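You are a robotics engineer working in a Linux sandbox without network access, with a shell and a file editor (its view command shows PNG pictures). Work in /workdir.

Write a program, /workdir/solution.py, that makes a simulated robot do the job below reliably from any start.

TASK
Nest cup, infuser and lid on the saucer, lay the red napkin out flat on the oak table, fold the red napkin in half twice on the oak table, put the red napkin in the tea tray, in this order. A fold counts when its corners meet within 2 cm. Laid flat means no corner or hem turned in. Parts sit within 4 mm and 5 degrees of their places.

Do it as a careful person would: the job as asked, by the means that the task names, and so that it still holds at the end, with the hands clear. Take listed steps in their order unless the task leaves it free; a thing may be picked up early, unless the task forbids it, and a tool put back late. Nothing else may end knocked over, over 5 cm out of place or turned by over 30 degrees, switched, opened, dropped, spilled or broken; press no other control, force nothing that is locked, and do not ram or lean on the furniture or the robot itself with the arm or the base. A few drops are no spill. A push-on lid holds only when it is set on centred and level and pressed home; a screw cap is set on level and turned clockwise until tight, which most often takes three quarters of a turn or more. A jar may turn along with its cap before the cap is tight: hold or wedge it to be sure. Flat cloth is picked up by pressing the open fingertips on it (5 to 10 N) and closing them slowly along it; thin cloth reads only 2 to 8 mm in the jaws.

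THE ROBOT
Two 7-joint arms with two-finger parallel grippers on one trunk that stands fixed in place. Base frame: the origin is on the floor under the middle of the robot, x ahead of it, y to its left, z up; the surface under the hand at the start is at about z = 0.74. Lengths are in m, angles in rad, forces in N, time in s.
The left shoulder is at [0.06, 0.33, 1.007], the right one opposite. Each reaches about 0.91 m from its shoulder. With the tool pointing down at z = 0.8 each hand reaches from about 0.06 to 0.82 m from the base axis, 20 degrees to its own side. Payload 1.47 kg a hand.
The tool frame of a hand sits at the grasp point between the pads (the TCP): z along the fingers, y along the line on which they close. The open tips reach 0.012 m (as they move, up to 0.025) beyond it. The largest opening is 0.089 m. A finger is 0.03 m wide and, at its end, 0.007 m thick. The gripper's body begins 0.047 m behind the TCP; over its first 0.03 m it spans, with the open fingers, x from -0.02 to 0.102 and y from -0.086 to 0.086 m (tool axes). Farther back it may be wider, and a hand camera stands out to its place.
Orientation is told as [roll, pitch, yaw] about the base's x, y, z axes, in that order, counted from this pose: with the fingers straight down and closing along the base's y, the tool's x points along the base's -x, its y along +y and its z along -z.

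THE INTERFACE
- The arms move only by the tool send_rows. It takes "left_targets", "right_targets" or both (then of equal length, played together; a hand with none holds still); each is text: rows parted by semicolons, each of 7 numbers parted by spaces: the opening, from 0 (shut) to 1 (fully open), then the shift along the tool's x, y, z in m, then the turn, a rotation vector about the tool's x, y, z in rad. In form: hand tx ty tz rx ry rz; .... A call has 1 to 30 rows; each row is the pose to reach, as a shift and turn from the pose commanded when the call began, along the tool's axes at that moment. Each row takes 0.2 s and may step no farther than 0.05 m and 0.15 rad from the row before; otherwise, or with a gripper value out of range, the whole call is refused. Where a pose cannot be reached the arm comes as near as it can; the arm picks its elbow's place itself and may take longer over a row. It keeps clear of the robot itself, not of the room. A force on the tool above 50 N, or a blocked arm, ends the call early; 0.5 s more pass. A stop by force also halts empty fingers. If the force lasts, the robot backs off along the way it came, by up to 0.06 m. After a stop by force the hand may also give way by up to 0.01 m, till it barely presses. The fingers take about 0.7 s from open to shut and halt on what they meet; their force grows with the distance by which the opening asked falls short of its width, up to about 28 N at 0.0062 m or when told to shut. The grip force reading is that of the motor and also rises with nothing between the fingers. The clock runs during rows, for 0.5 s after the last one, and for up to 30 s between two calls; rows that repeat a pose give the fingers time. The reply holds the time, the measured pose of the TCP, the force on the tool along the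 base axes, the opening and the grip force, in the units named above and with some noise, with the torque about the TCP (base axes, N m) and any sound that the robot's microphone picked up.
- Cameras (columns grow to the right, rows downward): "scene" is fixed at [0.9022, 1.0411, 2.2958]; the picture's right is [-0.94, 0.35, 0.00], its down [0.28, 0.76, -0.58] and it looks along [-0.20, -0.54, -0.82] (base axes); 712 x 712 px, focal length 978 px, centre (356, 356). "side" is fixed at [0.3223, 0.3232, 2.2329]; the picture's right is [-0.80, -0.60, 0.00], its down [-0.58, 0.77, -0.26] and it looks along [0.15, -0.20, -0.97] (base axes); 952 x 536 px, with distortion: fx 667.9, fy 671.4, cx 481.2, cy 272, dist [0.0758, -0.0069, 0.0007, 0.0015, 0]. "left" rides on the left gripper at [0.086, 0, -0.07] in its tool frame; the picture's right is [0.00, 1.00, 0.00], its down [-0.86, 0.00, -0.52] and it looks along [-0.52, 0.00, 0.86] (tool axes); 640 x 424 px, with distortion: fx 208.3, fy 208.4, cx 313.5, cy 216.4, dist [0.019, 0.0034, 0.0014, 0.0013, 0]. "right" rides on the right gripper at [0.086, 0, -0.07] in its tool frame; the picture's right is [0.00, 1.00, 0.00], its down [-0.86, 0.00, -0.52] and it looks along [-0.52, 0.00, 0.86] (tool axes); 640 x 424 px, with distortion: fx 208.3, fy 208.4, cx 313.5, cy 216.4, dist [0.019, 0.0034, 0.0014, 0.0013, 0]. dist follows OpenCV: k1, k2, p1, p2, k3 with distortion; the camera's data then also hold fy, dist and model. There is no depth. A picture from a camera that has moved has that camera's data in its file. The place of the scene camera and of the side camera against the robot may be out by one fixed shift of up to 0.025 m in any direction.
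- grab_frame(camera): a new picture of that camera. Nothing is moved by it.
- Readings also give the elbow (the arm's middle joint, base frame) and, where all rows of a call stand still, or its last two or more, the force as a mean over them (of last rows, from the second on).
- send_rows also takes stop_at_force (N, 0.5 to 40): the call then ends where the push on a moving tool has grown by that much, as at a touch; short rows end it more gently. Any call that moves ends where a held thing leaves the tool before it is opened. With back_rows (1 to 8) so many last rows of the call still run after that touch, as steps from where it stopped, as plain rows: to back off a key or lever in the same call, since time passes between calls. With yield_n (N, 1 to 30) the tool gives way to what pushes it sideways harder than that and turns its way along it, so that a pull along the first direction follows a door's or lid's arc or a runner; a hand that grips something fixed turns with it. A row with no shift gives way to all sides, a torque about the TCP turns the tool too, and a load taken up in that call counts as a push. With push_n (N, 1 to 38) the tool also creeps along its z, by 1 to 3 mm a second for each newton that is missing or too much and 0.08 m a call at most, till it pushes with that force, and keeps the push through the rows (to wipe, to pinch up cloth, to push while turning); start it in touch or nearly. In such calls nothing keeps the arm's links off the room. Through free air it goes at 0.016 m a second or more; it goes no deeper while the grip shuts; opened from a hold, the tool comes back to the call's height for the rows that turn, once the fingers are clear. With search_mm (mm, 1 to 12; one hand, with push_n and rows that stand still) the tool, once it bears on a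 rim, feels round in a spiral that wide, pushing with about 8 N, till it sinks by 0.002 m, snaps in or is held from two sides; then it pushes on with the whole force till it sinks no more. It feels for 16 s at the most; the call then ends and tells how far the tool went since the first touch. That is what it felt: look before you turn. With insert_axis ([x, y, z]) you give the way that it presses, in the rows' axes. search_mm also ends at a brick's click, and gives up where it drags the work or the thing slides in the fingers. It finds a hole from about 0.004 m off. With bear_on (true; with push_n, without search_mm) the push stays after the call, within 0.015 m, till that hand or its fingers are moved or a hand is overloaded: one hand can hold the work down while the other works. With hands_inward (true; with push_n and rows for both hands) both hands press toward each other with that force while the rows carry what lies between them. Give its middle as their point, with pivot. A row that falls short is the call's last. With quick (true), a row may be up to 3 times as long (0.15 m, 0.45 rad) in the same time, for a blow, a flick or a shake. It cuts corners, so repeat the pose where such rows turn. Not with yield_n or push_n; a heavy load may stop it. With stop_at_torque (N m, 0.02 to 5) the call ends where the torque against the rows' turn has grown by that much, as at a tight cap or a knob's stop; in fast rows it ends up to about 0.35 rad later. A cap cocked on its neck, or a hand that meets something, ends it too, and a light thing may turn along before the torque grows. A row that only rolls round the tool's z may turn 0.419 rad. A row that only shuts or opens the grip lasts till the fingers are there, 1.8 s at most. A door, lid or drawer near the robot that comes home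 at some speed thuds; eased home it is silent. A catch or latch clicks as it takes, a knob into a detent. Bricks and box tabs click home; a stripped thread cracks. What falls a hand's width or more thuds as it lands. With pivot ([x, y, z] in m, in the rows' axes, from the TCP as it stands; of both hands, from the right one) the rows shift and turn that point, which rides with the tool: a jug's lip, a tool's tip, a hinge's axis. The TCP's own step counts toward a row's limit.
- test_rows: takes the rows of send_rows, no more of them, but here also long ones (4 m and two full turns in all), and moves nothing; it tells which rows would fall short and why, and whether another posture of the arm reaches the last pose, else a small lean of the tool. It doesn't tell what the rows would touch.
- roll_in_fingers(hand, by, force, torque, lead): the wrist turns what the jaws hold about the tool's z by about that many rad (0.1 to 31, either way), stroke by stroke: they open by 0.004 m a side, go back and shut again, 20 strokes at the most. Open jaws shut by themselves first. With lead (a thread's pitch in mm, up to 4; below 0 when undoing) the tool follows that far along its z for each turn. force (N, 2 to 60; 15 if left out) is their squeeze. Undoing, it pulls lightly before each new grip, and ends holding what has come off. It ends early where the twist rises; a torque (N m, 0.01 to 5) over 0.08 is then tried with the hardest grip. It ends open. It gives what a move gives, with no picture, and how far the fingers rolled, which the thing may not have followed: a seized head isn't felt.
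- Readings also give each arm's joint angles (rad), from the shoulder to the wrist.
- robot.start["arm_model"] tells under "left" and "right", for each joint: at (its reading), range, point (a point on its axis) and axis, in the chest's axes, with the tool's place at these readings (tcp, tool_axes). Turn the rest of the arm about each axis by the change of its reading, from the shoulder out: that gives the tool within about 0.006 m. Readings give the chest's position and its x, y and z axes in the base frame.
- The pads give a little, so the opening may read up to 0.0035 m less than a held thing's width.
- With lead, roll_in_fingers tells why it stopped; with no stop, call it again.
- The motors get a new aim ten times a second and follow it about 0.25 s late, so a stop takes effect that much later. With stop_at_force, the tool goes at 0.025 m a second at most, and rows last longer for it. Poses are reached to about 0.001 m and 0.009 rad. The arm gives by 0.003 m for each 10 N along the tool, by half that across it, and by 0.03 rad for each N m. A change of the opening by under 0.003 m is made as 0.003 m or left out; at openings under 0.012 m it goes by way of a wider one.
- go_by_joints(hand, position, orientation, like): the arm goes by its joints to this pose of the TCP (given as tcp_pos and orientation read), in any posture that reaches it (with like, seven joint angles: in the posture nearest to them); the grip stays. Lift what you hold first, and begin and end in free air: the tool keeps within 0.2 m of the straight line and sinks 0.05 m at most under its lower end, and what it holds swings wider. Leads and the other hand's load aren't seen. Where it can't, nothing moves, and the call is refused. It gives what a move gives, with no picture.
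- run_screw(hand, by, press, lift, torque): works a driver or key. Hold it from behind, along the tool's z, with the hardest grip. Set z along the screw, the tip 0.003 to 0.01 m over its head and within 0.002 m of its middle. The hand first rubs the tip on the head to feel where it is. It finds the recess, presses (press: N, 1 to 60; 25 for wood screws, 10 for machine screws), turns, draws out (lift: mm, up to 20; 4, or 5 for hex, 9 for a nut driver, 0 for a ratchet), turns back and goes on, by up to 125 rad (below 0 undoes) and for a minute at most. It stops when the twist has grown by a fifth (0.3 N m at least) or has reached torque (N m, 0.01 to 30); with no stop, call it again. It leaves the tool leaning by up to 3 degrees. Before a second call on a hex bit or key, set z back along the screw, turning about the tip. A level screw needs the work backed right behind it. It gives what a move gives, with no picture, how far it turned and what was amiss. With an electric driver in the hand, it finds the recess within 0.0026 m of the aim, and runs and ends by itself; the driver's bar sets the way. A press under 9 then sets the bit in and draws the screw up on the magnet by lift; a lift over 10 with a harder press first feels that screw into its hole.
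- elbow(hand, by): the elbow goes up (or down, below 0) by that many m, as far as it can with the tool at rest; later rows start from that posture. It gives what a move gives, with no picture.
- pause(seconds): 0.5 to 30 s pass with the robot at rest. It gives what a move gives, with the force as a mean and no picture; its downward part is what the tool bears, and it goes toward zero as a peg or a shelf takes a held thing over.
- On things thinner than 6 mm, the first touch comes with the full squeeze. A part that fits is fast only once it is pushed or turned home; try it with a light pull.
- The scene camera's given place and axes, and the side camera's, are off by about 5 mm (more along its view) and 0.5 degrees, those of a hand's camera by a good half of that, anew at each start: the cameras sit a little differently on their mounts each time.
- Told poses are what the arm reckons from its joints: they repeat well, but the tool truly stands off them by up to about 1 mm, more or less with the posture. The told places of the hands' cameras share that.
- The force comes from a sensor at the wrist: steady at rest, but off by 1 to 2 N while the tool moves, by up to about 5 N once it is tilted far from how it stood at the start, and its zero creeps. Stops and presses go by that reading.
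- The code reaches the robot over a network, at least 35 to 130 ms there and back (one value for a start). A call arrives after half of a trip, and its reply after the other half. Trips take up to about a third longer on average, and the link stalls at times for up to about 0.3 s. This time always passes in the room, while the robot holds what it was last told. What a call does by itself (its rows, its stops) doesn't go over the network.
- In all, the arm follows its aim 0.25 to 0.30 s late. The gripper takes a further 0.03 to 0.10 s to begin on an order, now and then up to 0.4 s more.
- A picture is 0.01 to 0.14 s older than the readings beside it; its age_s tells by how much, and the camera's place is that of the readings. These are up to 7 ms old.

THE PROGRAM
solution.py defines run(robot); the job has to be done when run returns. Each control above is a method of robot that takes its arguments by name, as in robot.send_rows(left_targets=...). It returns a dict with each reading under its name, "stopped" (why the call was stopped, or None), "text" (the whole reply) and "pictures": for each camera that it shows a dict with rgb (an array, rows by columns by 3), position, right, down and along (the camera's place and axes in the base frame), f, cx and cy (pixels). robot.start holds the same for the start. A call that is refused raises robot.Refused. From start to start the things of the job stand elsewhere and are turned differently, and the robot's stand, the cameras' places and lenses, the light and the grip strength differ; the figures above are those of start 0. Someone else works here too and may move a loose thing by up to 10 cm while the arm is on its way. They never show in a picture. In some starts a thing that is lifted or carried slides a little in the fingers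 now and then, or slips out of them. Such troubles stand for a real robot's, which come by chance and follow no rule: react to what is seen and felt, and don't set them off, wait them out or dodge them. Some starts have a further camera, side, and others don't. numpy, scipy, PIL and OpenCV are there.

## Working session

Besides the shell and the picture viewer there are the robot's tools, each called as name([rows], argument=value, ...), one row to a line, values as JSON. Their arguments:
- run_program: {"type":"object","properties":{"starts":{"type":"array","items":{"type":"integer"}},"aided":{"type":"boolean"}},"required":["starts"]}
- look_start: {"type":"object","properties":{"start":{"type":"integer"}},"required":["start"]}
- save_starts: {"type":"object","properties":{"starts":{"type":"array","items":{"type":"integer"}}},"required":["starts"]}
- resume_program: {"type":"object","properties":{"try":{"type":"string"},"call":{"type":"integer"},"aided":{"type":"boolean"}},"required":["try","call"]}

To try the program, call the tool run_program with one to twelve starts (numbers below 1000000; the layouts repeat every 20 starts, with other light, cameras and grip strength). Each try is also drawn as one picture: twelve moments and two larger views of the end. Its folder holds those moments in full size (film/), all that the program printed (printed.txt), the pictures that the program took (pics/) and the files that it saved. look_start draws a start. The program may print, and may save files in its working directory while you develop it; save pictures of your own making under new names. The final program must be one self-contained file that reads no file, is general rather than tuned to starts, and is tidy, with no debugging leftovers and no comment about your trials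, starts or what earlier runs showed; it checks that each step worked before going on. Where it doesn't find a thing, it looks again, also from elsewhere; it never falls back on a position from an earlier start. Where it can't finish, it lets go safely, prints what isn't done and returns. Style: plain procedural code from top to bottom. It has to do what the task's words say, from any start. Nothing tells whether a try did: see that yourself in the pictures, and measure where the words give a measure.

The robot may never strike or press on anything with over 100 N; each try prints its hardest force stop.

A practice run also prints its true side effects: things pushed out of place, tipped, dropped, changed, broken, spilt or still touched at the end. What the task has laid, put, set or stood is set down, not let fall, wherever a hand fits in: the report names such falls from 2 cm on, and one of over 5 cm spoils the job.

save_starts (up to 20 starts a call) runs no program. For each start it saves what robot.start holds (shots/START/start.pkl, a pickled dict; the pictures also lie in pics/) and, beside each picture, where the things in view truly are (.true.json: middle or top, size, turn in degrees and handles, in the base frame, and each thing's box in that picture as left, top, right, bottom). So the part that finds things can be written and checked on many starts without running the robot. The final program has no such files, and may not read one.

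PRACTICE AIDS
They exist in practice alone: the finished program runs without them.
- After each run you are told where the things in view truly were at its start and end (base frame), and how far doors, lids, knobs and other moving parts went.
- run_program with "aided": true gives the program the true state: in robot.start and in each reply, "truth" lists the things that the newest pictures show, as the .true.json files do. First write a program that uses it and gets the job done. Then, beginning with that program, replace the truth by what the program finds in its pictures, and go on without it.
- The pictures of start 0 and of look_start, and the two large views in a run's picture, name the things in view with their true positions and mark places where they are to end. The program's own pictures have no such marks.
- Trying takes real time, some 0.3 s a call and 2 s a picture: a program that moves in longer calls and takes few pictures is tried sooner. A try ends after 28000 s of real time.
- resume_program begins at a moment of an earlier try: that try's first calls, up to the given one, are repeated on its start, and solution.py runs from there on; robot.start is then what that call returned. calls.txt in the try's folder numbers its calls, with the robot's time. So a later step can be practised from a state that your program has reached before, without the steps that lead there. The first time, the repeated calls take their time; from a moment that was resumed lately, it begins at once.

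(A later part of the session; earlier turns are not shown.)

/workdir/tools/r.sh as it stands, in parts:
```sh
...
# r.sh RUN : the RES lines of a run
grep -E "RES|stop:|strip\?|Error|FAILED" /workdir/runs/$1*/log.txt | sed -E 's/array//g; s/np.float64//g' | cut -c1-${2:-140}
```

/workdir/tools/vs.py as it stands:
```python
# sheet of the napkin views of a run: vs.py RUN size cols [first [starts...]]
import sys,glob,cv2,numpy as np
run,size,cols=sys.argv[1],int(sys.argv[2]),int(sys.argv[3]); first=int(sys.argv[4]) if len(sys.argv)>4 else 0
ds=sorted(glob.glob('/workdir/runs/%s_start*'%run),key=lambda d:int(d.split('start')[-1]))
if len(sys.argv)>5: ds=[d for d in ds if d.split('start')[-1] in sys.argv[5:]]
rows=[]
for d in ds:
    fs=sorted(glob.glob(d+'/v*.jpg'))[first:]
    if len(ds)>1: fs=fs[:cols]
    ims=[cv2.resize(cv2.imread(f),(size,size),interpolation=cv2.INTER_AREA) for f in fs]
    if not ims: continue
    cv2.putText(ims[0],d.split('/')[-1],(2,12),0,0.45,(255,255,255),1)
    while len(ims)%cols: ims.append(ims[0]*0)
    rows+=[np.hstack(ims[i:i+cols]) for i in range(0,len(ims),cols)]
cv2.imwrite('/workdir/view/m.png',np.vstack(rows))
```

View /workdir/view/m.png

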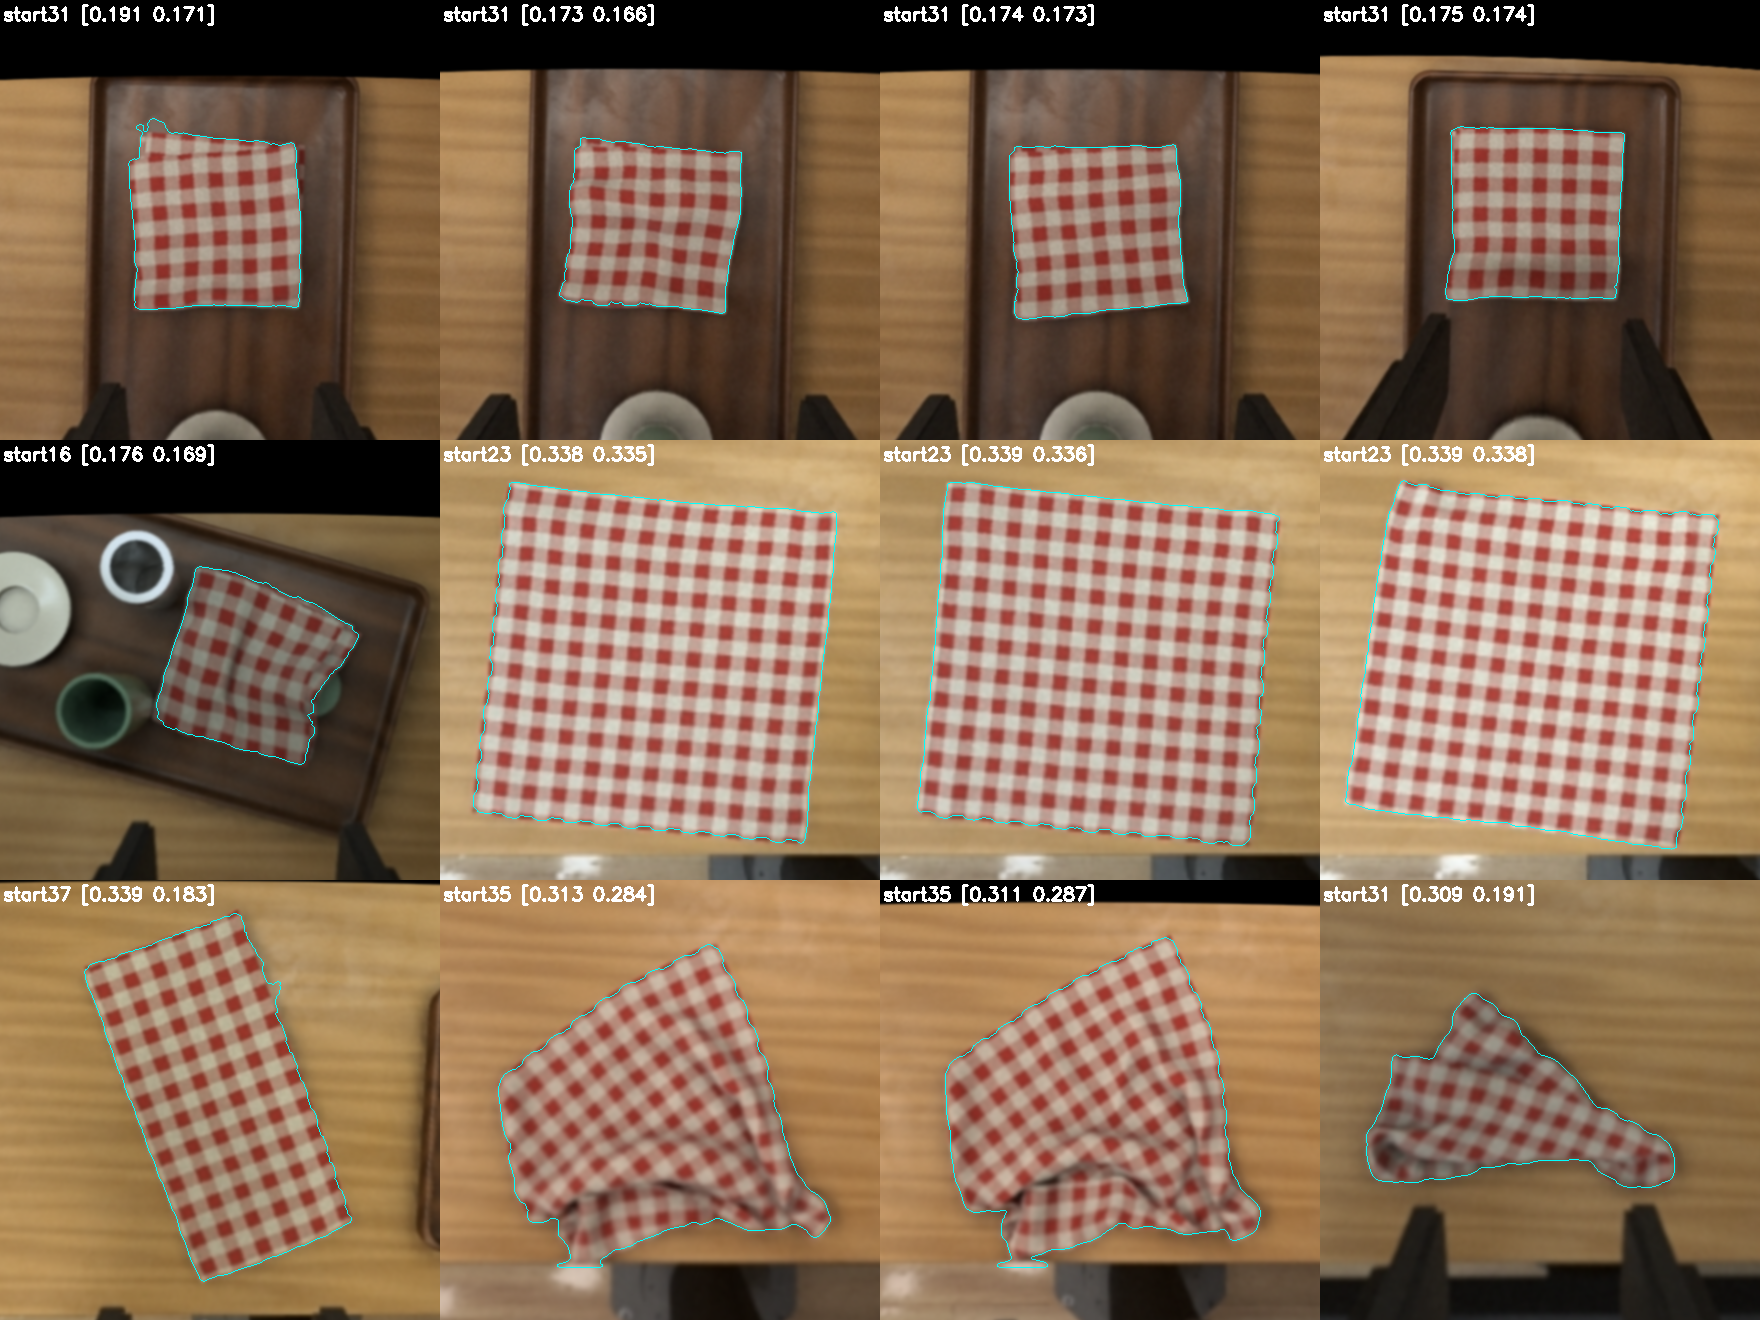

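run_program(starts=[41,42,44,45,46,47,48,49,50,52,53,56], aided=true)

```text
start 41: the program ran to its end; ended at 732 s after 420 calls; force stops 0; side effects: none; picture: runs/205_start41/film.png
truly, at the start (base frame, m): green cup middle [0.543, -0.315, 0.783], turned 24.0 degrees; steel infuser middle [0.588, -0.416, 0.777], turned 24.0 degrees; green lid middle [0.474, -0.406, 0.761], turned 24.0 degrees; red napkin middle [0.694, 0.325, 0.758], its own corners [[0.73, 0.369, 0.74], [0.781, 0.297, 0.741], [0.674, 0.232, 0.742], [0.607, 0.413, 0.741]], 33% lying open; oak table top [0.674, -0.185, 0.74], turned 90.0 degrees; tea tray top [0.547, -0.374, 0.746], turned -156.0 degrees; tea tray middle [0.547, -0.374, 0.751], turned -156.0 degrees; saucer middle [0.692, -0.31, 0.752], turned 24.0 degrees
truly, at the end (base frame, m): green cup middle [0.691, -0.31, 0.787], turned 24.0 degrees; steel infuser middle [0.69, -0.31, 0.804], turned 24.0 degrees; green lid middle [0.689, -0.31, 0.844], turned 24.0 degrees; red napkin middle [0.469, 0.1, 0.741], its own corners [[0.304, -0.071, 0.741], [0.637, -0.064, 0.741], [0.638, 0.266, 0.741], [0.304, 0.264, 0.741]], 99% lying open; oak table top [0.674, -0.185, 0.74], turned 90.0 degrees; tea tray top [0.547, -0.374, 0.746], turned -156.0 degrees; tea tray middle [0.547, -0.374, 0.751], turned -156.0 degrees; saucer middle [0.692, -0.31, 0.752], turned 24.0 degrees
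Stopped: time. Not done: lay the napkin flat; fold it twice; put it in the tray.

start 42: the program ran to its end; ended at 715 s after 373 calls; force stops 0; side effects: none; picture: runs/205_start42/film.png
truly, at the start (base frame, m): green cup middle [0.485, -0.415, 0.783], turned -157.0 degrees; steel infuser middle [0.441, -0.314, 0.777], turned -157.0 degrees; green lid middle [0.555, -0.325, 0.761], turned -157.0 degrees; red napkin middle [0.663, 0.242, 0.758], its own corners [[0.692, 0.284, 0.741], [0.76, 0.246, 0.742], [0.719, 0.116, 0.741], [0.548, 0.272, 0.745]], 32% lying open; oak table top [0.624, -0.235, 0.74], turned 90.0 degrees; tea tray top [0.481, -0.357, 0.746], turned 23.0 degrees; tea tray middle [0.481, -0.357, 0.751], turned 23.0 degrees; saucer middle [0.336, -0.42, 0.752], turned -157.0 degrees
truly, at the end (base frame, m): green cup middle [0.335, -0.42, 0.787], turned -157.0 degrees; steel infuser middle [0.334, -0.42, 0.804], turned -157.0 degrees; green lid middle [0.333, -0.42, 0.844], turned -157.0 degrees; red napkin middle [0.539, 0.143, 0.747], its own corners [[0.626, -0.046, 0.741], [0.456, 0.175, 0.741], [0.554, 0.226, 0.742], [0.409, 0.092, 0.763]], 44% lying open; oak table top [0.624, -0.235, 0.74], turned 90.0 degrees; tea tray top [0.481, -0.357, 0.746], turned 23.0 degrees; tea tray middle [0.481, -0.357, 0.751], turned 23.0 degrees; saucer middle [0.336, -0.42, 0.752], turned -157.0 degrees
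Stopped: time. Not done: lay the napkin flat; fold it twice; put it in the tray.

start 44: the program ran to its end; ended at 751 s after 441 calls; force stops 0; side effects: none; picture: runs/205_start44/film.png
truly, at the start (base frame, m): green cup middle [0.538, -0.135, 0.783], turned 17.0 degrees; steel infuser middle [0.571, -0.24, 0.777], turned 17.0 degrees; green lid middle [0.459, -0.218, 0.761], turned 17.0 degrees; red napkin middle [0.672, 0.414, 0.755], its own corners [[0.716, 0.432, 0.742], [0.757, 0.375, 0.741], [0.666, 0.261, 0.741], [0.569, 0.518, 0.741]], 36% lying open; oak table top [0.674, -0.085, 0.74], turned 90.0 degrees; tea tray top [0.535, -0.194, 0.746], turned -163.0 degrees; tea tray middle [0.535, -0.194, 0.751], turned -163.0 degrees; saucer middle [0.686, -0.146, 0.752], turned 17.0 degrees
truly, at the end (base frame, m): green cup middle [0.686, -0.145, 0.787], turned 17.0 degrees; steel infuser middle [0.685, -0.144, 0.804], turned 18.0 degrees; green lid middle [0.684, -0.145, 0.844], turned 17.0 degrees; red napkin middle [0.479, 0.25, 0.742], its own corners [[0.574, 0.094, 0.76], [0.335, 0.087, 0.75], [0.318, 0.418, 0.741], [0.641, 0.398, 0.743]], 86% lying open; oak table top [0.674, -0.085, 0.74], turned 90.0 degrees; tea tray top [0.535, -0.194, 0.746], turned -163.0 degrees; tea tray middle [0.535, -0.194, 0.751], turned -163.0 degrees
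Stopped: time. Not done: lay the napkin flat; fold it twice; put it in the tray.

start 45: the program ran to its end; ended at 761 s after 446 calls; force stops 0; side effects: none; picture: runs/205_start45/film.png
truly, at the start (base frame, m): green cup middle [0.491, -0.447, 0.783], turned -112.0 degrees; steel infuser middle [0.389, -0.406, 0.777], turned -112.0 degrees; green lid middle [0.477, -0.333, 0.761], turned -112.0 degrees; red napkin middle [0.604, 0.284, 0.757], its own corners [[0.628, 0.335, 0.741], [0.709, 0.296, 0.741], [0.653, 0.18, 0.741], [0.504, 0.36, 0.741]], 31% lying open; oak table top [0.624, -0.185, 0.74], turned 90.0 degrees; tea tray top [0.447, -0.408, 0.746], turned 68.0 degrees; tea tray middle [0.447, -0.408, 0.751], turned 68.0 degrees; saucer middle [0.389, -0.555, 0.752], turned -112.0 degrees
truly, at the end (base frame, m): green cup middle [0.388, -0.554, 0.787], turned -112.0 degrees; steel infuser middle [0.387, -0.554, 0.804], turned -112.0 degrees; green lid middle [0.386, -0.555, 0.844], turned -112.0 degrees; red napkin middle [0.407, 0.081, 0.75], its own corners [[0.418, -0.1, 0.741], [0.426, 0.018, 0.74], [0.282, 0.258, 0.741], [0.496, 0.116, 0.741]], 54% lying open; oak table top [0.624, -0.185, 0.74], turned 90.0 degrees; tea tray top [0.447, -0.408, 0.746], turned 68.0 degrees; tea tray middle [0.447, -0.408, 0.751], turned 68.0 degrees; saucer middle [0.389, -0.555, 0.752], turned -112.0 degrees
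Stopped: time. Not done: lay the napkin flat; fold it twice; put it in the tray.

start 46: the program ran to its end; ended at 781 s after 422 calls; force stops 0; side effects: none; picture: runs/205_start46/film.png
truly, at the start (base frame, m): green cup middle [0.47, -0.238, 0.783], turned -179.0 degrees; steel infuser middle [0.469, -0.128, 0.777], turned -179.0 degrees; green lid middle [0.569, -0.182, 0.761], turned -179.0 degrees; red napkin middle [0.615, 0.418, 0.755], its own corners [[0.655, 0.47, 0.741], [0.716, 0.398, 0.743], [0.647, 0.308, 0.741], [0.493, 0.502, 0.741]], 33% lying open; oak table top [0.624, -0.035, 0.74], turned 90.0 degrees; tea tray top [0.489, -0.183, 0.746], turned 1.0 degrees; saucer middle [0.331, -0.184, 0.752], turned -179.0 degrees; tea tray middle [0.489, -0.183, 0.751], turned 1.0 degrees
truly, at the end (base frame, m): green cup middle [0.33, -0.185, 0.787], turned -179.0 degrees; steel infuser middle [0.328, -0.186, 0.804], turned -179.0 degrees; green lid middle [0.327, -0.186, 0.844], turned -179.0 degrees; red napkin middle [0.601, -0.171, 0.75], its own corners [[0.663, -0.087, 0.751], [0.689, -0.104, 0.747], [0.686, -0.091, 0.748], [0.682, -0.097, 0.747]], 25% lying open; oak table top [0.624, -0.035, 0.74], turned 90.0 degrees; tea tray top [0.489, -0.183, 0.746], turned 1.0 degrees; tea tray middle [0.489, -0.183, 0.751], turned 1.0 degrees; saucer middle [0.331, -0.184, 0.752], turned -179.0 degrees
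Stopped: time. Not done: put it in the tray.

start 47: the program ran to its end; ended at 880 s after 496 calls; force stops 0; side effects: none; picture: runs/205_start47/film.png
truly, at the start (base frame, m): green cup middle [0.436, -0.163, 0.783], turned 116.0 degrees; steel infuser middle [0.535, -0.115, 0.777], turned 116.0 degrees; green lid middle [0.529, -0.229, 0.761], turned 116.0 degrees; red napkin middle [0.588, 0.434, 0.76], its own corners [[0.614, 0.461, 0.741], [0.67, 0.45, 0.776], [0.641, 0.376, 0.747], [0.488, 0.445, 0.741]], 24% lying open; oak table top [0.624, -0.085, 0.74], turned 90.0 degrees; tea tray top [0.494, -0.157, 0.746], turned -64.0 degrees; saucer middle [0.425, -0.015, 0.752], turned 116.0 degrees; tea tray middle [0.494, -0.157, 0.751], turned -64.0 degrees
truly, at the end (base frame, m): green cup middle [0.425, -0.014, 0.787], turned 116.0 degrees; steel infuser middle [0.424, -0.014, 0.804], turned 116.0 degrees; green lid middle [0.423, -0.014, 0.844], turned 118.0 degrees; red napkin middle [0.456, 0.319, 0.742], its own corners [[0.267, 0.464, 0.741], [0.588, 0.5, 0.741], [0.636, 0.186, 0.741], [0.314, 0.134, 0.741]], 97% lying open; oak table top [0.624, -0.085, 0.74], turned 90.0 degrees; tea tray top [0.494, -0.157, 0.746], turned -64.0 degrees; tea tray middle [0.494, -0.157, 0.751], turned -64.0 degrees
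Stopped: time. Not done: lay the napkin flat; fold it twice; put it in the tray.

start 48: the program ran to its end; ended at 707 s after 413 calls; force stops 0; side effects: none; picture: runs/205_start48/film.png
truly, at the start (base frame, m): green cup middle [0.488, -0.128, 0.783], turned -95.0 degrees; steel infuser middle [0.378, -0.117, 0.777], turned -95.0 degrees; green lid middle [0.443, -0.023, 0.761], turned -95.0 degrees; red napkin middle [0.667, 0.375, 0.757], its own corners [[0.696, 0.405, 0.741], [0.755, 0.361, 0.741], [0.702, 0.241, 0.741], [0.548, 0.425, 0.741]], 31% lying open; oak table top [0.674, -0.085, 0.74], turned 90.0 degrees; tea tray top [0.435, -0.103, 0.746], turned 85.0 degrees; tea tray middle [0.435, -0.103, 0.751], turned 85.0 degrees; saucer middle [0.42, -0.26, 0.752], turned -95.0 degrees
truly, at the end (base frame, m): green cup middle [0.42, -0.26, 0.787], turned -96.0 degrees; steel infuser middle [0.418, -0.261, 0.804], turned -95.0 degrees; green lid middle [0.418, -0.261, 0.844], turned -96.0 degrees; red napkin middle [0.454, 0.334, 0.745], its own corners [[0.284, 0.482, 0.741], [0.294, 0.261, 0.744], [0.584, 0.168, 0.741], [0.612, 0.484, 0.741]], 79% lying open; oak table top [0.674, -0.085, 0.74], turned 90.0 degrees; tea tray top [0.435, -0.103, 0.746], turned 85.0 degrees; saucer middle [0.42, -0.26, 0.752], turned -95.0 degrees; tea tray middle [0.435, -0.103, 0.751], turned 85.0 degrees
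Stopped: time. Not done: lay the napkin flat; fold it twice; put it in the tray.

start 49: the program ran to its end; ended at 697 s after 429 calls; force stops 0; side effects: none; picture: runs/205_start49/film.png
truly, at the start (base frame, m): green cup middle [0.391, -0.37, 0.783], turned 107.0 degrees; steel infuser middle [0.496, -0.338, 0.777], turned 107.0 degrees; green lid middle [0.473, -0.449, 0.761], turned 107.0 degrees; red napkin middle [0.591, 0.357, 0.758], its own corners [[0.626, 0.384, 0.741], [0.653, 0.373, 0.761], [0.639, 0.243, 0.741], [0.491, 0.353, 0.741]], 29% lying open; oak table top [0.624, -0.135, 0.74], turned 90.0 degrees; tea tray top [0.449, -0.373, 0.746], turned -73.0 degrees; tea tray middle [0.449, -0.373, 0.751], turned -73.0 degrees; saucer middle [0.403, -0.222, 0.752], turned 107.0 degrees
truly, at the end (base frame, m): green cup middle [0.401, -0.221, 0.787], turned 107.0 degrees; steel infuser middle [0.4, -0.221, 0.804], turned 107.0 degrees; green lid middle [0.399, -0.221, 0.844], turned 107.0 degrees; red napkin middle [0.527, 0.111, 0.744], its own corners [[0.585, 0.199, 0.744], [0.574, 0.204, 0.741], [0.597, 0.201, 0.741], [0.596, 0.2, 0.742]], 26% lying open; oak table top [0.624, -0.135, 0.74], turned 90.0 degrees; tea tray top [0.449, -0.373, 0.746], turned -73.0 degrees; tea tray middle [0.449, -0.373, 0.751], turned -73.0 degrees; saucer middle [0.403, -0.222, 0.752], turned 107.0 degrees
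Stopped: time. Not done: fold it twice; put it in the tray.

start 50: the program ran to its end; ended at 778 s after 441 calls; force stops 0; side effects: none; picture: runs/205_start50/film.png
truly, at the start (base frame, m): green cup middle [0.55, -0.224, 0.783], turned 9.0 degrees; steel infuser middle [0.568, -0.333, 0.777], turned 9.0 degrees; green lid middle [0.46, -0.294, 0.761], turned 9.0 degrees; red napkin middle [0.658, 0.286, 0.76], its own corners [[0.709, 0.285, 0.741], [0.733, 0.219, 0.741], [0.632, 0.209, 0.741], [0.619, 0.426, 0.741]], 28% lying open; oak table top [0.674, -0.185, 0.74], turned 90.0 degrees; tea tray top [0.539, -0.282, 0.746], turned -171.0 degrees; tea tray middle [0.539, -0.282, 0.751], turned -171.0 degrees; saucer middle [0.695, -0.257, 0.752], turned 9.0 degrees
truly, at the end (base frame, m): green cup middle [0.695, -0.257, 0.787], turned 9.0 degrees; steel infuser middle [0.695, -0.257, 0.804], turned 9.0 degrees; green lid middle [0.694, -0.257, 0.844], turned 10.0 degrees; red napkin middle [0.469, 0.133, 0.742], its own corners [[0.593, -0.019, 0.74], [0.304, -0.026, 0.741], [0.319, 0.303, 0.743], [0.643, 0.286, 0.741]], 91% lying open; oak table top [0.674, -0.185, 0.74], turned 90.0 degrees; tea tray top [0.539, -0.282, 0.746], turned -171.0 degrees; tea tray middle [0.539, -0.282, 0.751], turned -171.0 degrees; saucer middle [0.695, -0.257, 0.752], turned 9.0 degrees
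Stopped: time. Not done: lay the napkin flat; fold it twice; put it in the tray.

start 52: the program ran to its end; ended at 693 s after 401 calls; force stops 0; side effects: none; picture: runs/205_start52/film.png
truly, at the start (base frame, m): green cup middle [0.35, -0.386, 0.783], turned 89.0 degrees; steel infuser middle [0.46, -0.388, 0.777], turned 89.0 degrees; green lid middle [0.404, -0.487, 0.761], turned 89.0 degrees; red napkin middle [0.642, 0.332, 0.756], its own corners [[0.679, 0.36, 0.741], [0.74, 0.309, 0.752], [0.646, 0.255, 0.741], [0.546, 0.427, 0.741]], 32% lying open; oak table top [0.674, -0.185, 0.74], turned 90.0 degrees; tea tray top [0.405, -0.407, 0.746], turned -91.0 degrees; tea tray middle [0.405, -0.407, 0.751], turned -91.0 degrees; saucer middle [0.408, -0.249, 0.752], turned 89.0 degrees
truly, at the end (base frame, m): green cup middle [0.407, -0.249, 0.787], turned 87.0 degrees; steel infuser middle [0.406, -0.249, 0.804], turned 85.0 degrees; green lid middle [0.405, -0.249, 0.844], turned 89.0 degrees; red napkin middle [0.465, 0.1, 0.742], its own corners [[0.302, -0.07, 0.741], [0.306, 0.265, 0.751], [0.575, 0.27, 0.741], [0.638, -0.058, 0.741]], 93% lying open; oak table top [0.674, -0.185, 0.74], turned 90.0 degrees; tea tray top [0.405, -0.407, 0.746], turned -91.0 degrees; tea tray middle [0.405, -0.407, 0.751], turned -91.0 degrees; saucer middle [0.408, -0.249, 0.752], turned 89.0 degrees
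Stopped: time. Not done: lay the napkin flat; fold it twice; put it in the tray.

start 53: the program ran to its end; ended at 708 s after 413 calls; force stops 0; side effects: none; picture: runs/205_start53/film.png
truly, at the start (base frame, m): green cup middle [0.577, -0.237, 0.783], turned -34.0 degrees; steel infuser middle [0.516, -0.329, 0.777], turned -34.0 degrees; green lid middle [0.464, -0.227, 0.761], turned -34.0 degrees; red napkin middle [0.681, 0.341, 0.757], its own corners [[0.711, 0.393, 0.741], [0.742, 0.377, 0.761], [0.688, 0.226, 0.741], [0.569, 0.389, 0.741]], 32% lying open; oak table top [0.674, -0.135, 0.74], turned 90.0 degrees; tea tray top [0.53, -0.272, 0.746], turned 146.0 degrees
truly, at the end (base frame, m): green cup middle [0.661, -0.361, 0.787], turned -34.0 degrees; steel infuser middle [0.66, -0.361, 0.804], turned -34.0 degrees; green lid middle [0.661, -0.361, 0.844], turned -34.0 degrees; red napkin middle [0.479, 0.21, 0.742], its own corners [[0.583, 0.054, 0.742], [0.312, 0.045, 0.742], [0.319, 0.378, 0.741], [0.652, 0.372, 0.742]], 93% lying open; oak table top [0.674, -0.135, 0.74], turned 90.0 degrees; tea tray top [0.53, -0.272, 0.746], turned 146.0 degrees; tea tray middle [0.53, -0.272, 0.751], turned 146.0 degrees; saucer middle [0.661, -0.36, 0.752], turned -34.0 degrees
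Stopped: time. Not done: lay the napkin flat; fold it twice; put it in the tray.

start 56: the program ran to its end; ended at 714 s after 417 calls; force stops 1, the hardest at 50 N; side effects: none; picture: runs/205_start56/film.png
truly, at the start (base frame, m): green cup middle [0.439, -0.069, 0.783], turned 75.0 degrees; steel infuser middle [0.545, -0.098, 0.777], turned 75.0 degrees; green lid middle [0.466, -0.18, 0.761], turned 75.0 degrees; red napkin middle [0.625, 0.385, 0.756], its own corners [[0.659, 0.438, 0.74], [0.722, 0.393, 0.747], [0.698, 0.253, 0.741], [0.494, 0.433, 0.741]], 34% lying open; oak table top [0.624, -0.085, 0.74], turned 90.0 degrees; tea tray top [0.487, -0.103, 0.746], turned -105.0 degrees; tea tray middle [0.487, -0.103, 0.751], turned -105.0 degrees; saucer middle [0.529, 0.049, 0.752], turned 75.0 degrees
truly, at the end (base frame, m): green cup middle [0.529, 0.05, 0.787], turned 72.0 degrees; steel infuser middle [0.528, 0.051, 0.804], turned 74.0 degrees; green lid middle [0.527, 0.051, 0.844], turned 76.0 degrees; red napkin middle [0.494, 0.294, 0.754], its own corners [[0.538, 0.411, 0.744], [0.575, 0.28, 0.741], [0.515, 0.368, 0.763], [0.352, 0.301, 0.741]], 28% lying open; oak table top [0.624, -0.085, 0.74], turned 90.0 degrees; tea tray top [0.487, -0.103, 0.746], turned -105.0 degrees; tea tray middle [0.487, -0.103, 0.751], turned -105.0 degrees
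Stopped: time. Not done: lay the napkin flat; fold it twice; put it in the tray.
```

```bash
cd /workdir; for s in 41 42 44 45 46 47 48 49 50 52 53 56; do echo == $s; grep -E "RES (fol|corner|open|raised|pinch|hang|end|carry)|shake|refused|50 N|out of reach" runs/205_start$s/log.txt | sed -E 's/ tip \[[^]]*\]//' | cut -c1-7,13-130; done
```

```text
== 41
 379.1    stop: [('left hand out of reach, approached as far as the arm can', 'row 2 (row 2: joint 2, 4 at its end (1 is at t
 483.6 RES folded? 1 [0.3431 0.1722] fill 0.964 true [  5.   8. 329. 335. 337. 342.]
 486.4 RES corner spread 10.6 alike 0.98 [163.1 330.5] true [  5.   8. 329. 335. 337. 342.]
 489.1 RES corner spread 2.0 alike 0.98 [342.2 166.1] true [  5.   8. 329. 335. 337. 342.]
 490.9 RES opening 0.4 0.0019
 509.7 RES raised a [-158 -151  162  160] s [42 46 45 47] z [1 2 2 1] max 320 0.0355 0.0022
 521.1 RES pinch a [-109 -110  152  152] s [72 74 50 50] z [1 2 2 1] max 263 0.0022 0.0022
 537.0 RES hang a [-184 -183 -210 -197] s [124 131 109 111] z [20 27 22 22] max 35 0.0022 0.003
 548.3 RES end a [-129 -117 -145 -142] s [127 132 107 109] z [1 1 1 1] max 38 0.0226 0.0218
 556.0 RES folded? 2 [0.1896 0.1789] fill 0.881 true [ 4. 13. 22. 26. 34. 38.]
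 556.0 shake left [0.6047 0.191 ] 0.79
 579.0 RES folded? 2 [0.1806 0.1778] fill 0.904 true [13. 17. 20. 21. 23. 30.]
 582.0 RES corner spread 33.1 alike 0.98 [170.6 138.9] true [13. 17. 20. 21. 23. 30.]
 583.9 shake left [0.5992 0.212 ] 0.82
== 42
 229.2 RES folded? 1 [0.3383 0.1693] fill 0.968 true [  4.   5. 333. 333. 337. 337.]
 232.0 RES corner spread 4.1 alike 0.97 [164.5 335.4] true [  4.   5. 333. 333. 337. 337.]
 234.9 RES corner spread 6.0 alike 0.99 [334.5 161. ] true [  4.   5. 333. 333. 337. 337.]
 236.8 RES opening 0.52 0.002
 264.2 RES end a [-162 -165  170  170] s [68 67 57 55] z [1 1 4 1] max 335 0.0355 0.0529
 272.1 RES folded? 1 [0.3327 0.1748] fill 0.885 true [  3.   3. 332. 333. 335. 335.]
 272.1 shake left [0.6215 0.2589] 0.98
== 44
 348.6 RES folded? 1 [0.3419 0.1702] fill 0.960 true [  1.   5. 333. 334. 335. 337.]
 351.3 RES corner spread 6.3 alike 0.98 [162.5 336.2] true [  1.   5. 333. 334. 335. 337.]
 353.8 RES corner spread 10.3 alike 0.97 [335.5 161.3] true [  1.   5. 333. 334. 335. 337.]
 355.6 RES opening 0.52 0.0022
 380.3 RES raised a [-136 -138  136  139] s [63 62 63 58] z [1 1 7 6] max 277 0.0353 0.0029
 394.7 RES pinch a [-115 -112  109  113] s [71 72 73 70] z [1 1 6 5] max 228 0.0032 0.0029
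 405.5 RES hang a [-192 -186 -199 -202] s [131 132 129 127] z [27 33 41 31] max 16 0.0032 0.0029
 416.2 RES end a [-124 -114 -116 -123] s [127 132 129 125] z [3 1 6 7] max 13 0.0223 0.022
 424.4 RES folded? 2 [0.1785 0.17  ] fill 0.946 true [ 4.  6.  8.  9. 11. 13.]
 426.3 RES corner spread 13.9 alike 0.98 [164.8 163. ] true [ 4.  6.  8.  9. 11. 13.]
 438.6 RES carry a [89 78 81 88] s [65 70 67 63] z [3 1 6 7] max 13 0.0223 0.0889
 454.5 RES pinch a [94 82 87 93] s [70 73 68 67] z [3 1 7 7] max 14 0.0223 0.0029
 462.4 RES hang a [161 145 174 178] s [59 76 66 60] z [ 7  7 24  9] max 36 0.0223 0.0029
 480.0 RES end a [185 176 171 184] s [70 83 78 72] z [ 9  7  9 14] max 16 0.0223 0.0619
 489.2 RES folded? 2 [0.175  0.1669] fill 0.920 true [ 5.  7. 15. 15. 16. 16.]
 492.2 RES corner spread 16.1 alike 0.98 [151.4 159. ] true [ 5.  7. 15. 15. 16. 16.]
 494.1 shake right [ 0.5236 -0.095 ] 0.5
== 45
 244.8    stop: [('left hand out of reach, approached as far as the arm can', "row 3 (row 3: the arm would meet the robot's b
 364.3    stop: [('left hand out of reach, approached as far as the arm can', 'row 2 (row 2: joint 2, 4 at its end (1 is at t
 518.6 RES folded? 1 [0.3409 0.1687] fill 0.960 true [  4.   9. 333. 336. 336. 338.]
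 521.2 RES corner spread 5.8 alike 0.99 [154.8 333.6] true [  4.   9. 333. 336. 336. 338.]
 523.7 RES corner spread 5.0 alike 0.98 [334.  164.9] true [  4.   9. 333. 336. 336. 338.]
 525.3 RES opening 0.52 0.0019
 548.5 RES raised a [-138 -135  133  136] s [60 62 59 64] z [1 2 8 1] max 274 0.0357 0.0031
 563.5 RES pinch a [-114 -109  110  115] s [71 73 67 70] z [1 2 8 1] max 229 0.0031 0.0031
 578.7 RES hang a [-201 -197 -219 -201] s [125 124 133 127] z [29 36 49 33] max 28 0.0031 0.0031
 590.5 RES end a [-123 -105 -113 -123] s [123 130 132 130] z [1 1 8 1] max 19 0.022 0.0223
 598.8 RES folded? 2 [0.1809 0.1749] fill 0.912 true [ 6. 11. 12. 15. 18. 19.]
 600.8 RES corner spread 9.3 alike 0.99 [165.9 170.5] true [ 6. 11. 12. 15. 18. 19.]
 612.5 RES carry a [86 68 76 85] s [61 67 70 67] z [1 1 8 1] max 19 0.022 0.0887
 626.3 RES pinch a [86 68 75 85] s [66 72 74 72] z [1 1 8 1] max 19 0.022 0.0047
 637.1 RES hang a [179 169 186 178] s [75 69 83 72] z [29 21 46 23] max 33 0.022 0.0043
 654.6 RES end a [165 167 157 172] s [81 75 83 74] z [ 7  7 15  7] max 19 0.022 0.0623
 661.0 RES folded? 2 [0.1734 0.1701] fill 0.942 true [ 5.  6. 10. 11. 15. 19.]
 663.1 RES corner spread 16.6 alike 0.99 [158.3 168. ] true [ 5.  6. 10. 11. 15. 19.]
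 664.8 shake right [ 0.5389 -0.4511] 0.73
== 46
 636.3 RES folded? 1 [0.3409 0.1718] fill 0.969 true [  3.   4. 334. 335. 337. 338.]
 638.9 RES corner spread 4.5 alike 0.97 [165.3 333. ] true [  3.   4. 334. 335. 337. 338.]
 642.1 RES corner spread 6.3 alike 0.98 [335.6 165.8] true [  3.   4. 334. 335. 337. 338.]
 644.6 RES opening 0.52 0.0021
 670.1 RES raised a [-137 -133  137  140] s [66 63 63 61] z [1 2 3 1] max 277 0.0356 0.0029
 685.2 RES pinch a [-108 -102  113  117] s [75 73 71 68] z [1 2 3 1] max 225 0.0036 0.0029
 700.2 RES hang a [-193 -191 -220 -194] s [140 138 131 127] z [35 45 43 32] max 30 0.0031 0.0031
 711.9 RES end a [-109  -98 -110 -117] s [147 147 147 140] z [1 1 4 1] max 20 0.0224 0.0224
 720.1 RES folded? 2 [0.1783 0.1768] fill 0.916 true [ 3. 10. 10. 12. 13. 20.]
 722.2 RES corner spread 14.6 alike 0.98 [167.7 172.7] true [ 3. 10. 10. 12. 13. 20.]
 732.5 RES carry a [80 68 81 87] s [73 73 72 65] z [1 1 4 1] max 20 0.0224 0.0889
 750.6 RES pinch a [ 94  83  87 101] s [70 72 71 62] z [1 1 5 1] max 20 0.0224 0.0031
 758.7 RES hang a [152 149 174 160] s [69 61 71 56] z [ 7  7 29  7] max 35 0.0224 0.0031
 776.4 RES end a [196 192 173 199] s [79 73 83 66] z [ 8  7 11  7] max 31 0.0224 0.0624
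== 47
 463.5    stop: [('right hand out of reach, approached as far as the arm can', 'row 5 (row 5: the arm would meet the other ar
== 48
 365.3 RES folded? 1 [0.3417 0.1702] fill 0.962 true [  4.   6. 331. 335. 337. 340.]
 368.0 RES corner spread 5.4 alike 0.99 [160.1 338.9] true [  4.   6. 331. 335. 337. 340.]
 370.6 RES corner spread 8.0 alike 0.98 [332.6 160.1] true [  4.   6. 331. 335. 337. 340.]
 372.2 RES opening 0.4 0.0024
 391.7 RES raised a [-137 -140  138  143] s [63 60 60 60] z [1 1 2 1] max 284 0.0355 0.0029
 401.5 RES pinch a [-113 -113  110  113] s [74 74 73 74] z [1 1 4 1] max 226 0.0032 0.0029
 416.6 RES hang a [-180 -175 -200 -182] s [127 131 123 120] z [25 30 36 26] max 27 0.0032 0.0032
 430.9 RES end a [-124 -114 -119 -125] s [128 133 127 127] z [1 1 4 1] max 13 0.0224 0.0224
 439.5 RES folded? 2 [0.1767 0.1739] fill 0.935 true [ 2.  5.  7.  9. 11. 13.]
 441.5 RES corner spread 12.5 alike 0.98 [166.8 161.7] true [ 2.  5.  7.  9. 11. 13.]
 451.2 RES carry a [87 78 83 89] s [65 70 64 64] z [1 1 4 1] max 13 0.0224 0.0888
 468.9 RES pinch a [104  94  99 105] s [63 68 61 62] z [1 1 4 1] max 12 0.0224 0.0115
 479.0 RES hang a [171 131 196 178] s [63 59 53 60] z [ 7  7 18  7] max 66 0.0224 0.0112
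 496.4 RES end a [197 129 185 199] s [69 53 67 66] z [ 7  6 13  7] max 71 0.0224 0.0621
 503.0 RES folded? 2 [0.1724 0.1656] fill 0.934 true [ 4. 13. 15. 58. 70. 71.]
 505.0 RES corner spread 13.5 alike 0.97 [148.7 160.5] true [ 4. 13. 15. 58. 70. 71.]
 506.7 shake right [ 0.5198 -0.1574] 0.5
 547.7 shake right [0.443  0.2167] 0.67
== 49
 292.3 RES folded? 1 [0.3423 0.1719] fill 0.961 true [  2.   8. 330. 331. 338. 339.]
 295.1 RES corner spread 9.1 alike 0.97 [163.1 334.3] true [  2.   8. 330. 331. 338. 339.]
 298.5 RES corner spread 4.9 alike 0.98 [337.9 164. ] true [  2.   8. 330. 331. 338. 339.]
 301.1 RES opening 0.4 0.002
 321.9 RES raised a [-145 -136  139  139] s [60 61 63 65] z [1 2 2 1] max 284 0.0356 0.0028
 332.3 RES pinch a [-113 -108  113  115] s [72 72 75 75] z [1 2 2 1] max 228 0.0032 0.0028
 347.6 RES hang a [-195 -191 -204 -194] s [124 124 134 127] z [23 37 38 27] max 20 0.0032 0.0028
 359.3 RES end a [-125 -110 -120 -125] s [124 127 131 128] z [3 1 4 4] max 16 0.022 0.022
 367.9 RES folded? 2 [0.1751 0.1734] fill 0.945 true [ 4.  6.  9. 12. 16. 16.]
 370.0 RES corner spread 7.7 alike 0.98 [166.4 169.2] true [ 4.  6.  9. 12. 16. 16.]
 381.4 RES carry a [87 71 82 87] s [61 64 68 65] z [3 1 4 4] max 16 0.022 0.0888
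 395.4 RES pinch a [89 73 63 89] s [67 70 83 72] z [3 1 6 4] max 30 0.022 0.0072
 406.7 RES hang a [170 162 173 172] s [66 55 89 75] z [24 21 57 26] max 51 0.022 0.0064
 424.5 RES end a [174 161 155 176] s [74 72 91 76] z [ 9  7  9 11] max 27 0.022 0.062
 431.7 RES folded? 2 [0.1758 0.1742] fill 0.919 true [ 3. 14. 16. 21. 26. 27.]
 434.0 RES corner spread 29.7 alike 0.99 [154.6 152.8] true [ 3. 14. 16. 21. 26. 27.]
 435.9 shake right [ 0.5911 -0.5137] 0.49
 629.3 RES folded? 1 [0.3409 0.1672] fill 0.959 true [  5.   7. 327. 328. 334. 334.]
 631.9 RES corner spread 8.6 alike 0.97 [156.7 331. ] true [  5.   7. 327. 328. 334. 334.]
 634.6 RES corner spread 9.9 alike 0.91 [333.7 159.1] true [  5.   7. 327. 328. 334. 334.]
 636.4 RES opening 0.4 0.002
 656.0 RES raised a [-144 -136  139  140] s [61 62 52 58] z [1 2 2 1] max 284 0.0356 0.0036
 661.9 RES pinch a [-127 -114  127  131] s [66 69 58 62] z [2 1 2 1] max 258 0.0032 0.0036
 677.2 RES hang a [-192 -190 -219 -194] s [121 124 115 121] z [15 28 35 22] max 34 0.0032 0.0032
 688.3 RES end a [-137 -116 -125 -136] s [116 125 117 115] z [1 1 4 2] max 23 0.022 0.022
== 50
 499.9 RES folded? 1 [0.3424 0.1733] fill 0.949 true [  3.   7. 331. 332. 338. 338.]
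 503.3 RES corner spread 6.4 alike 0.97 [161.4 334.8] true [  3.   7. 331. 332. 338. 338.]
 505.8 RES corner spread 15.5 alike 0.97 [339.4 149.1] true [  3.   7. 331. 332. 338. 338.]
 507.5 RES opening 0.4 0.002
 525.8 RES raised a [-139 -133  137  139] s [62 64 62 66] z [1 1 2 1] max 278 0.0355 0.0027
 540.4 RES pinch a [-112 -106  110  115] s [75 75 70 73] z [1 2 2 1] max 227 0.0032 0.0027
 556.0 RES hang a [-200 -198 -209 -212] s [125 124 130 126] z [29 39 50 34] max 23 0.0032 0.0032
 566.8 RES end a [-122 -107 -114 -123] s [121 123 127 123] z [1 1 3 2] max 16 0.0225 0.0225
 576.9 RES folded? 2 [0.1788 0.1773] fill 0.928 true [ 2.  8. 10. 11. 15. 16.]
 578.9 RES corner spread 16.1 alike 0.97 [166.5 158.4] true [ 2.  8. 10. 11. 15. 16.]
 580.6 shake left [0.5788 0.2016] 0.61
== 52
 358.6 RES folded? 1 [0.3392 0.1689] fill 0.968 true [  5.   6. 331. 332. 336. 338.]
 361.3 RES corner spread 13.1 alike 0.97 [158.7 320.7] true [  5.   6. 331. 332. 336. 338.]
 363.7 RES corner spread 7.3 alike 0.96 [331.1 162. ] true [  5.   6. 331. 332. 336. 338.]
 365.4 RES opening 0.4 0.0025
 393.9 RES end a [-164 -162  167  173] s [70 64 62 63] z [1 2 3 1] max 337 0.0352 0.0428
 401.2 RES folded? 1 [0.3349 0.1749] fill 0.912 true [  6.   6. 329. 331. 335. 337.]
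 403.9 RES corner spread 13.5 alike 0.96 [156.7 317.7] true [  6.   6. 329. 331. 335. 337.]
 407.1 RES corner spread 7.9 alike 0.96 [326.5 161.2] true [  6.   6. 329. 331. 335. 337.]
 409.5 RES opening 0.5 0.0025
 430.9 RES raised a [-143 -136  131  136] s [47 39 64 65] z [1 2 4 1] max 280 0.0352 0.0025
 446.7 RES pinch a [-114 -110  108  114] s [59 51 74 76] z [1 2 3 1] max 228 0.0032 0.0025
 461.9 RES hang a [-201 -198 -211 -200] s [117 112 121 128] z [30 35 45 34] max 19 0.0032 0.0027
 474.6 RES end a [-121 -108 -115 -120] s [113 114 130 132] z [1 1 3 1] max 22 0.0225 0.0215
 483.8 RES folded? 2 [0.1805 0.1783] fill 0.913 true [ 7. 13. 17. 18. 19. 22.]
 485.9 RES corner spread 8.1 alike 0.96 [164.4 174.6] true [ 7. 13. 17. 18. 19. 22.]
 487.7 shake left [0.573  0.2086] 0.69
== 53
 355.5 RES folded? 1 [0.3476 0.169 ] fill 0.961 true [  7.  12. 328. 333. 339. 344.]
 358.1 RES corner spread 15.0 alike 0.98 [162.  333.8] true [  7.  12. 328. 333. 339. 344.]
 360.5 RES corner spread 12.2 alike 0.96 [342.8 162.7] true [  7.  12. 328. 333. 339. 344.]
 362.1 RES opening 0.52 0.0021
 383.5 RES raised a [-139 -128  137  134] s [61 66 62 65] z [6 8 6 1] max 277 0.0353 0.0027
 393.6 RES pinch a [-113  -92  110  116] s [73 78 74 73] z [6 7 3 1] max 230 0.0032 0.0027
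 409.7 RES hang a [-184 -180 -205 -205] s [121 128 140 134] z [28 46 51 33] max 36 0.0032 0.0027
 420.5 RES end a [-122 -101 -111 -124] s [123 134 138 129] z [ 1  1 10  1] max 23 0.0221 0.0221
 428.0 RES folded? 2 [0.1805 0.1734] fill 0.926 true [ 6. 14. 18. 21. 23. 23.]
 430.0 RES corner spread 22.4 alike 0.96 [167.  170.4] true [ 6. 14. 18. 21. 23. 23.]
 431.6 shake left [0.5601 0.2146] 0.68
== 56
 292.9    stop: [('right hand out of reach, approached as far as the arm can', 'row 6 (row 6: the arm would meet the other ar
 468.0 RES folded? 1 [0.3436 0.1694] fill 0.944 true [  7.  15. 325. 332. 337. 344.]
 470.5 RES corner spread 2.2 alike 0.99 [162.3 342.2] true [  7.  15. 325. 332. 337. 344.]
 472.9 RES corner spread 15.7 alike 0.98 [325.2 157.5] true [  7.  15. 325. 332. 337. 344.]
 474.5 RES opening 0.4 0.002
 496.3 RES raised a [-129 -136  128  138] s [67 68 67 61] z [1 2 1 1] max 275 0.0356 0.0029
 506.5 RES pinch a [-113 -114   83   96] s [74 76 83 84] z [1 2 1 1] max 211 0.0033 0.0029
 517.3 RES hang a [-192 -192 -199 -197] s [128 132 117 138] z [33 34 59 43] max 30 0.0033 0.0029
 531.0 RES end a [-111 -100  -96 -107] s [133 142 120 142] z [1 1 4 2] max 24 0.022 0.022
 538.5 RES folded? 2 [0.1757 0.1737] fill 0.925 true [ 7.  9. 14. 20. 22. 24.]
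 540.5 RES corner spread 21.4 alike 0.91 [150.8 153.2] true [ 7.  9. 14. 20. 22. 24.]
 542.1 shake left [0.546  0.3556] 0.32
 612.0    stop: stopped in row 8 (right hand): the force on the tool passed its limit at 50 N (the readings are from after th
```

```bash
cd /workdir && python tools/vs.py 205 160 16
```

```text
(no output)
```

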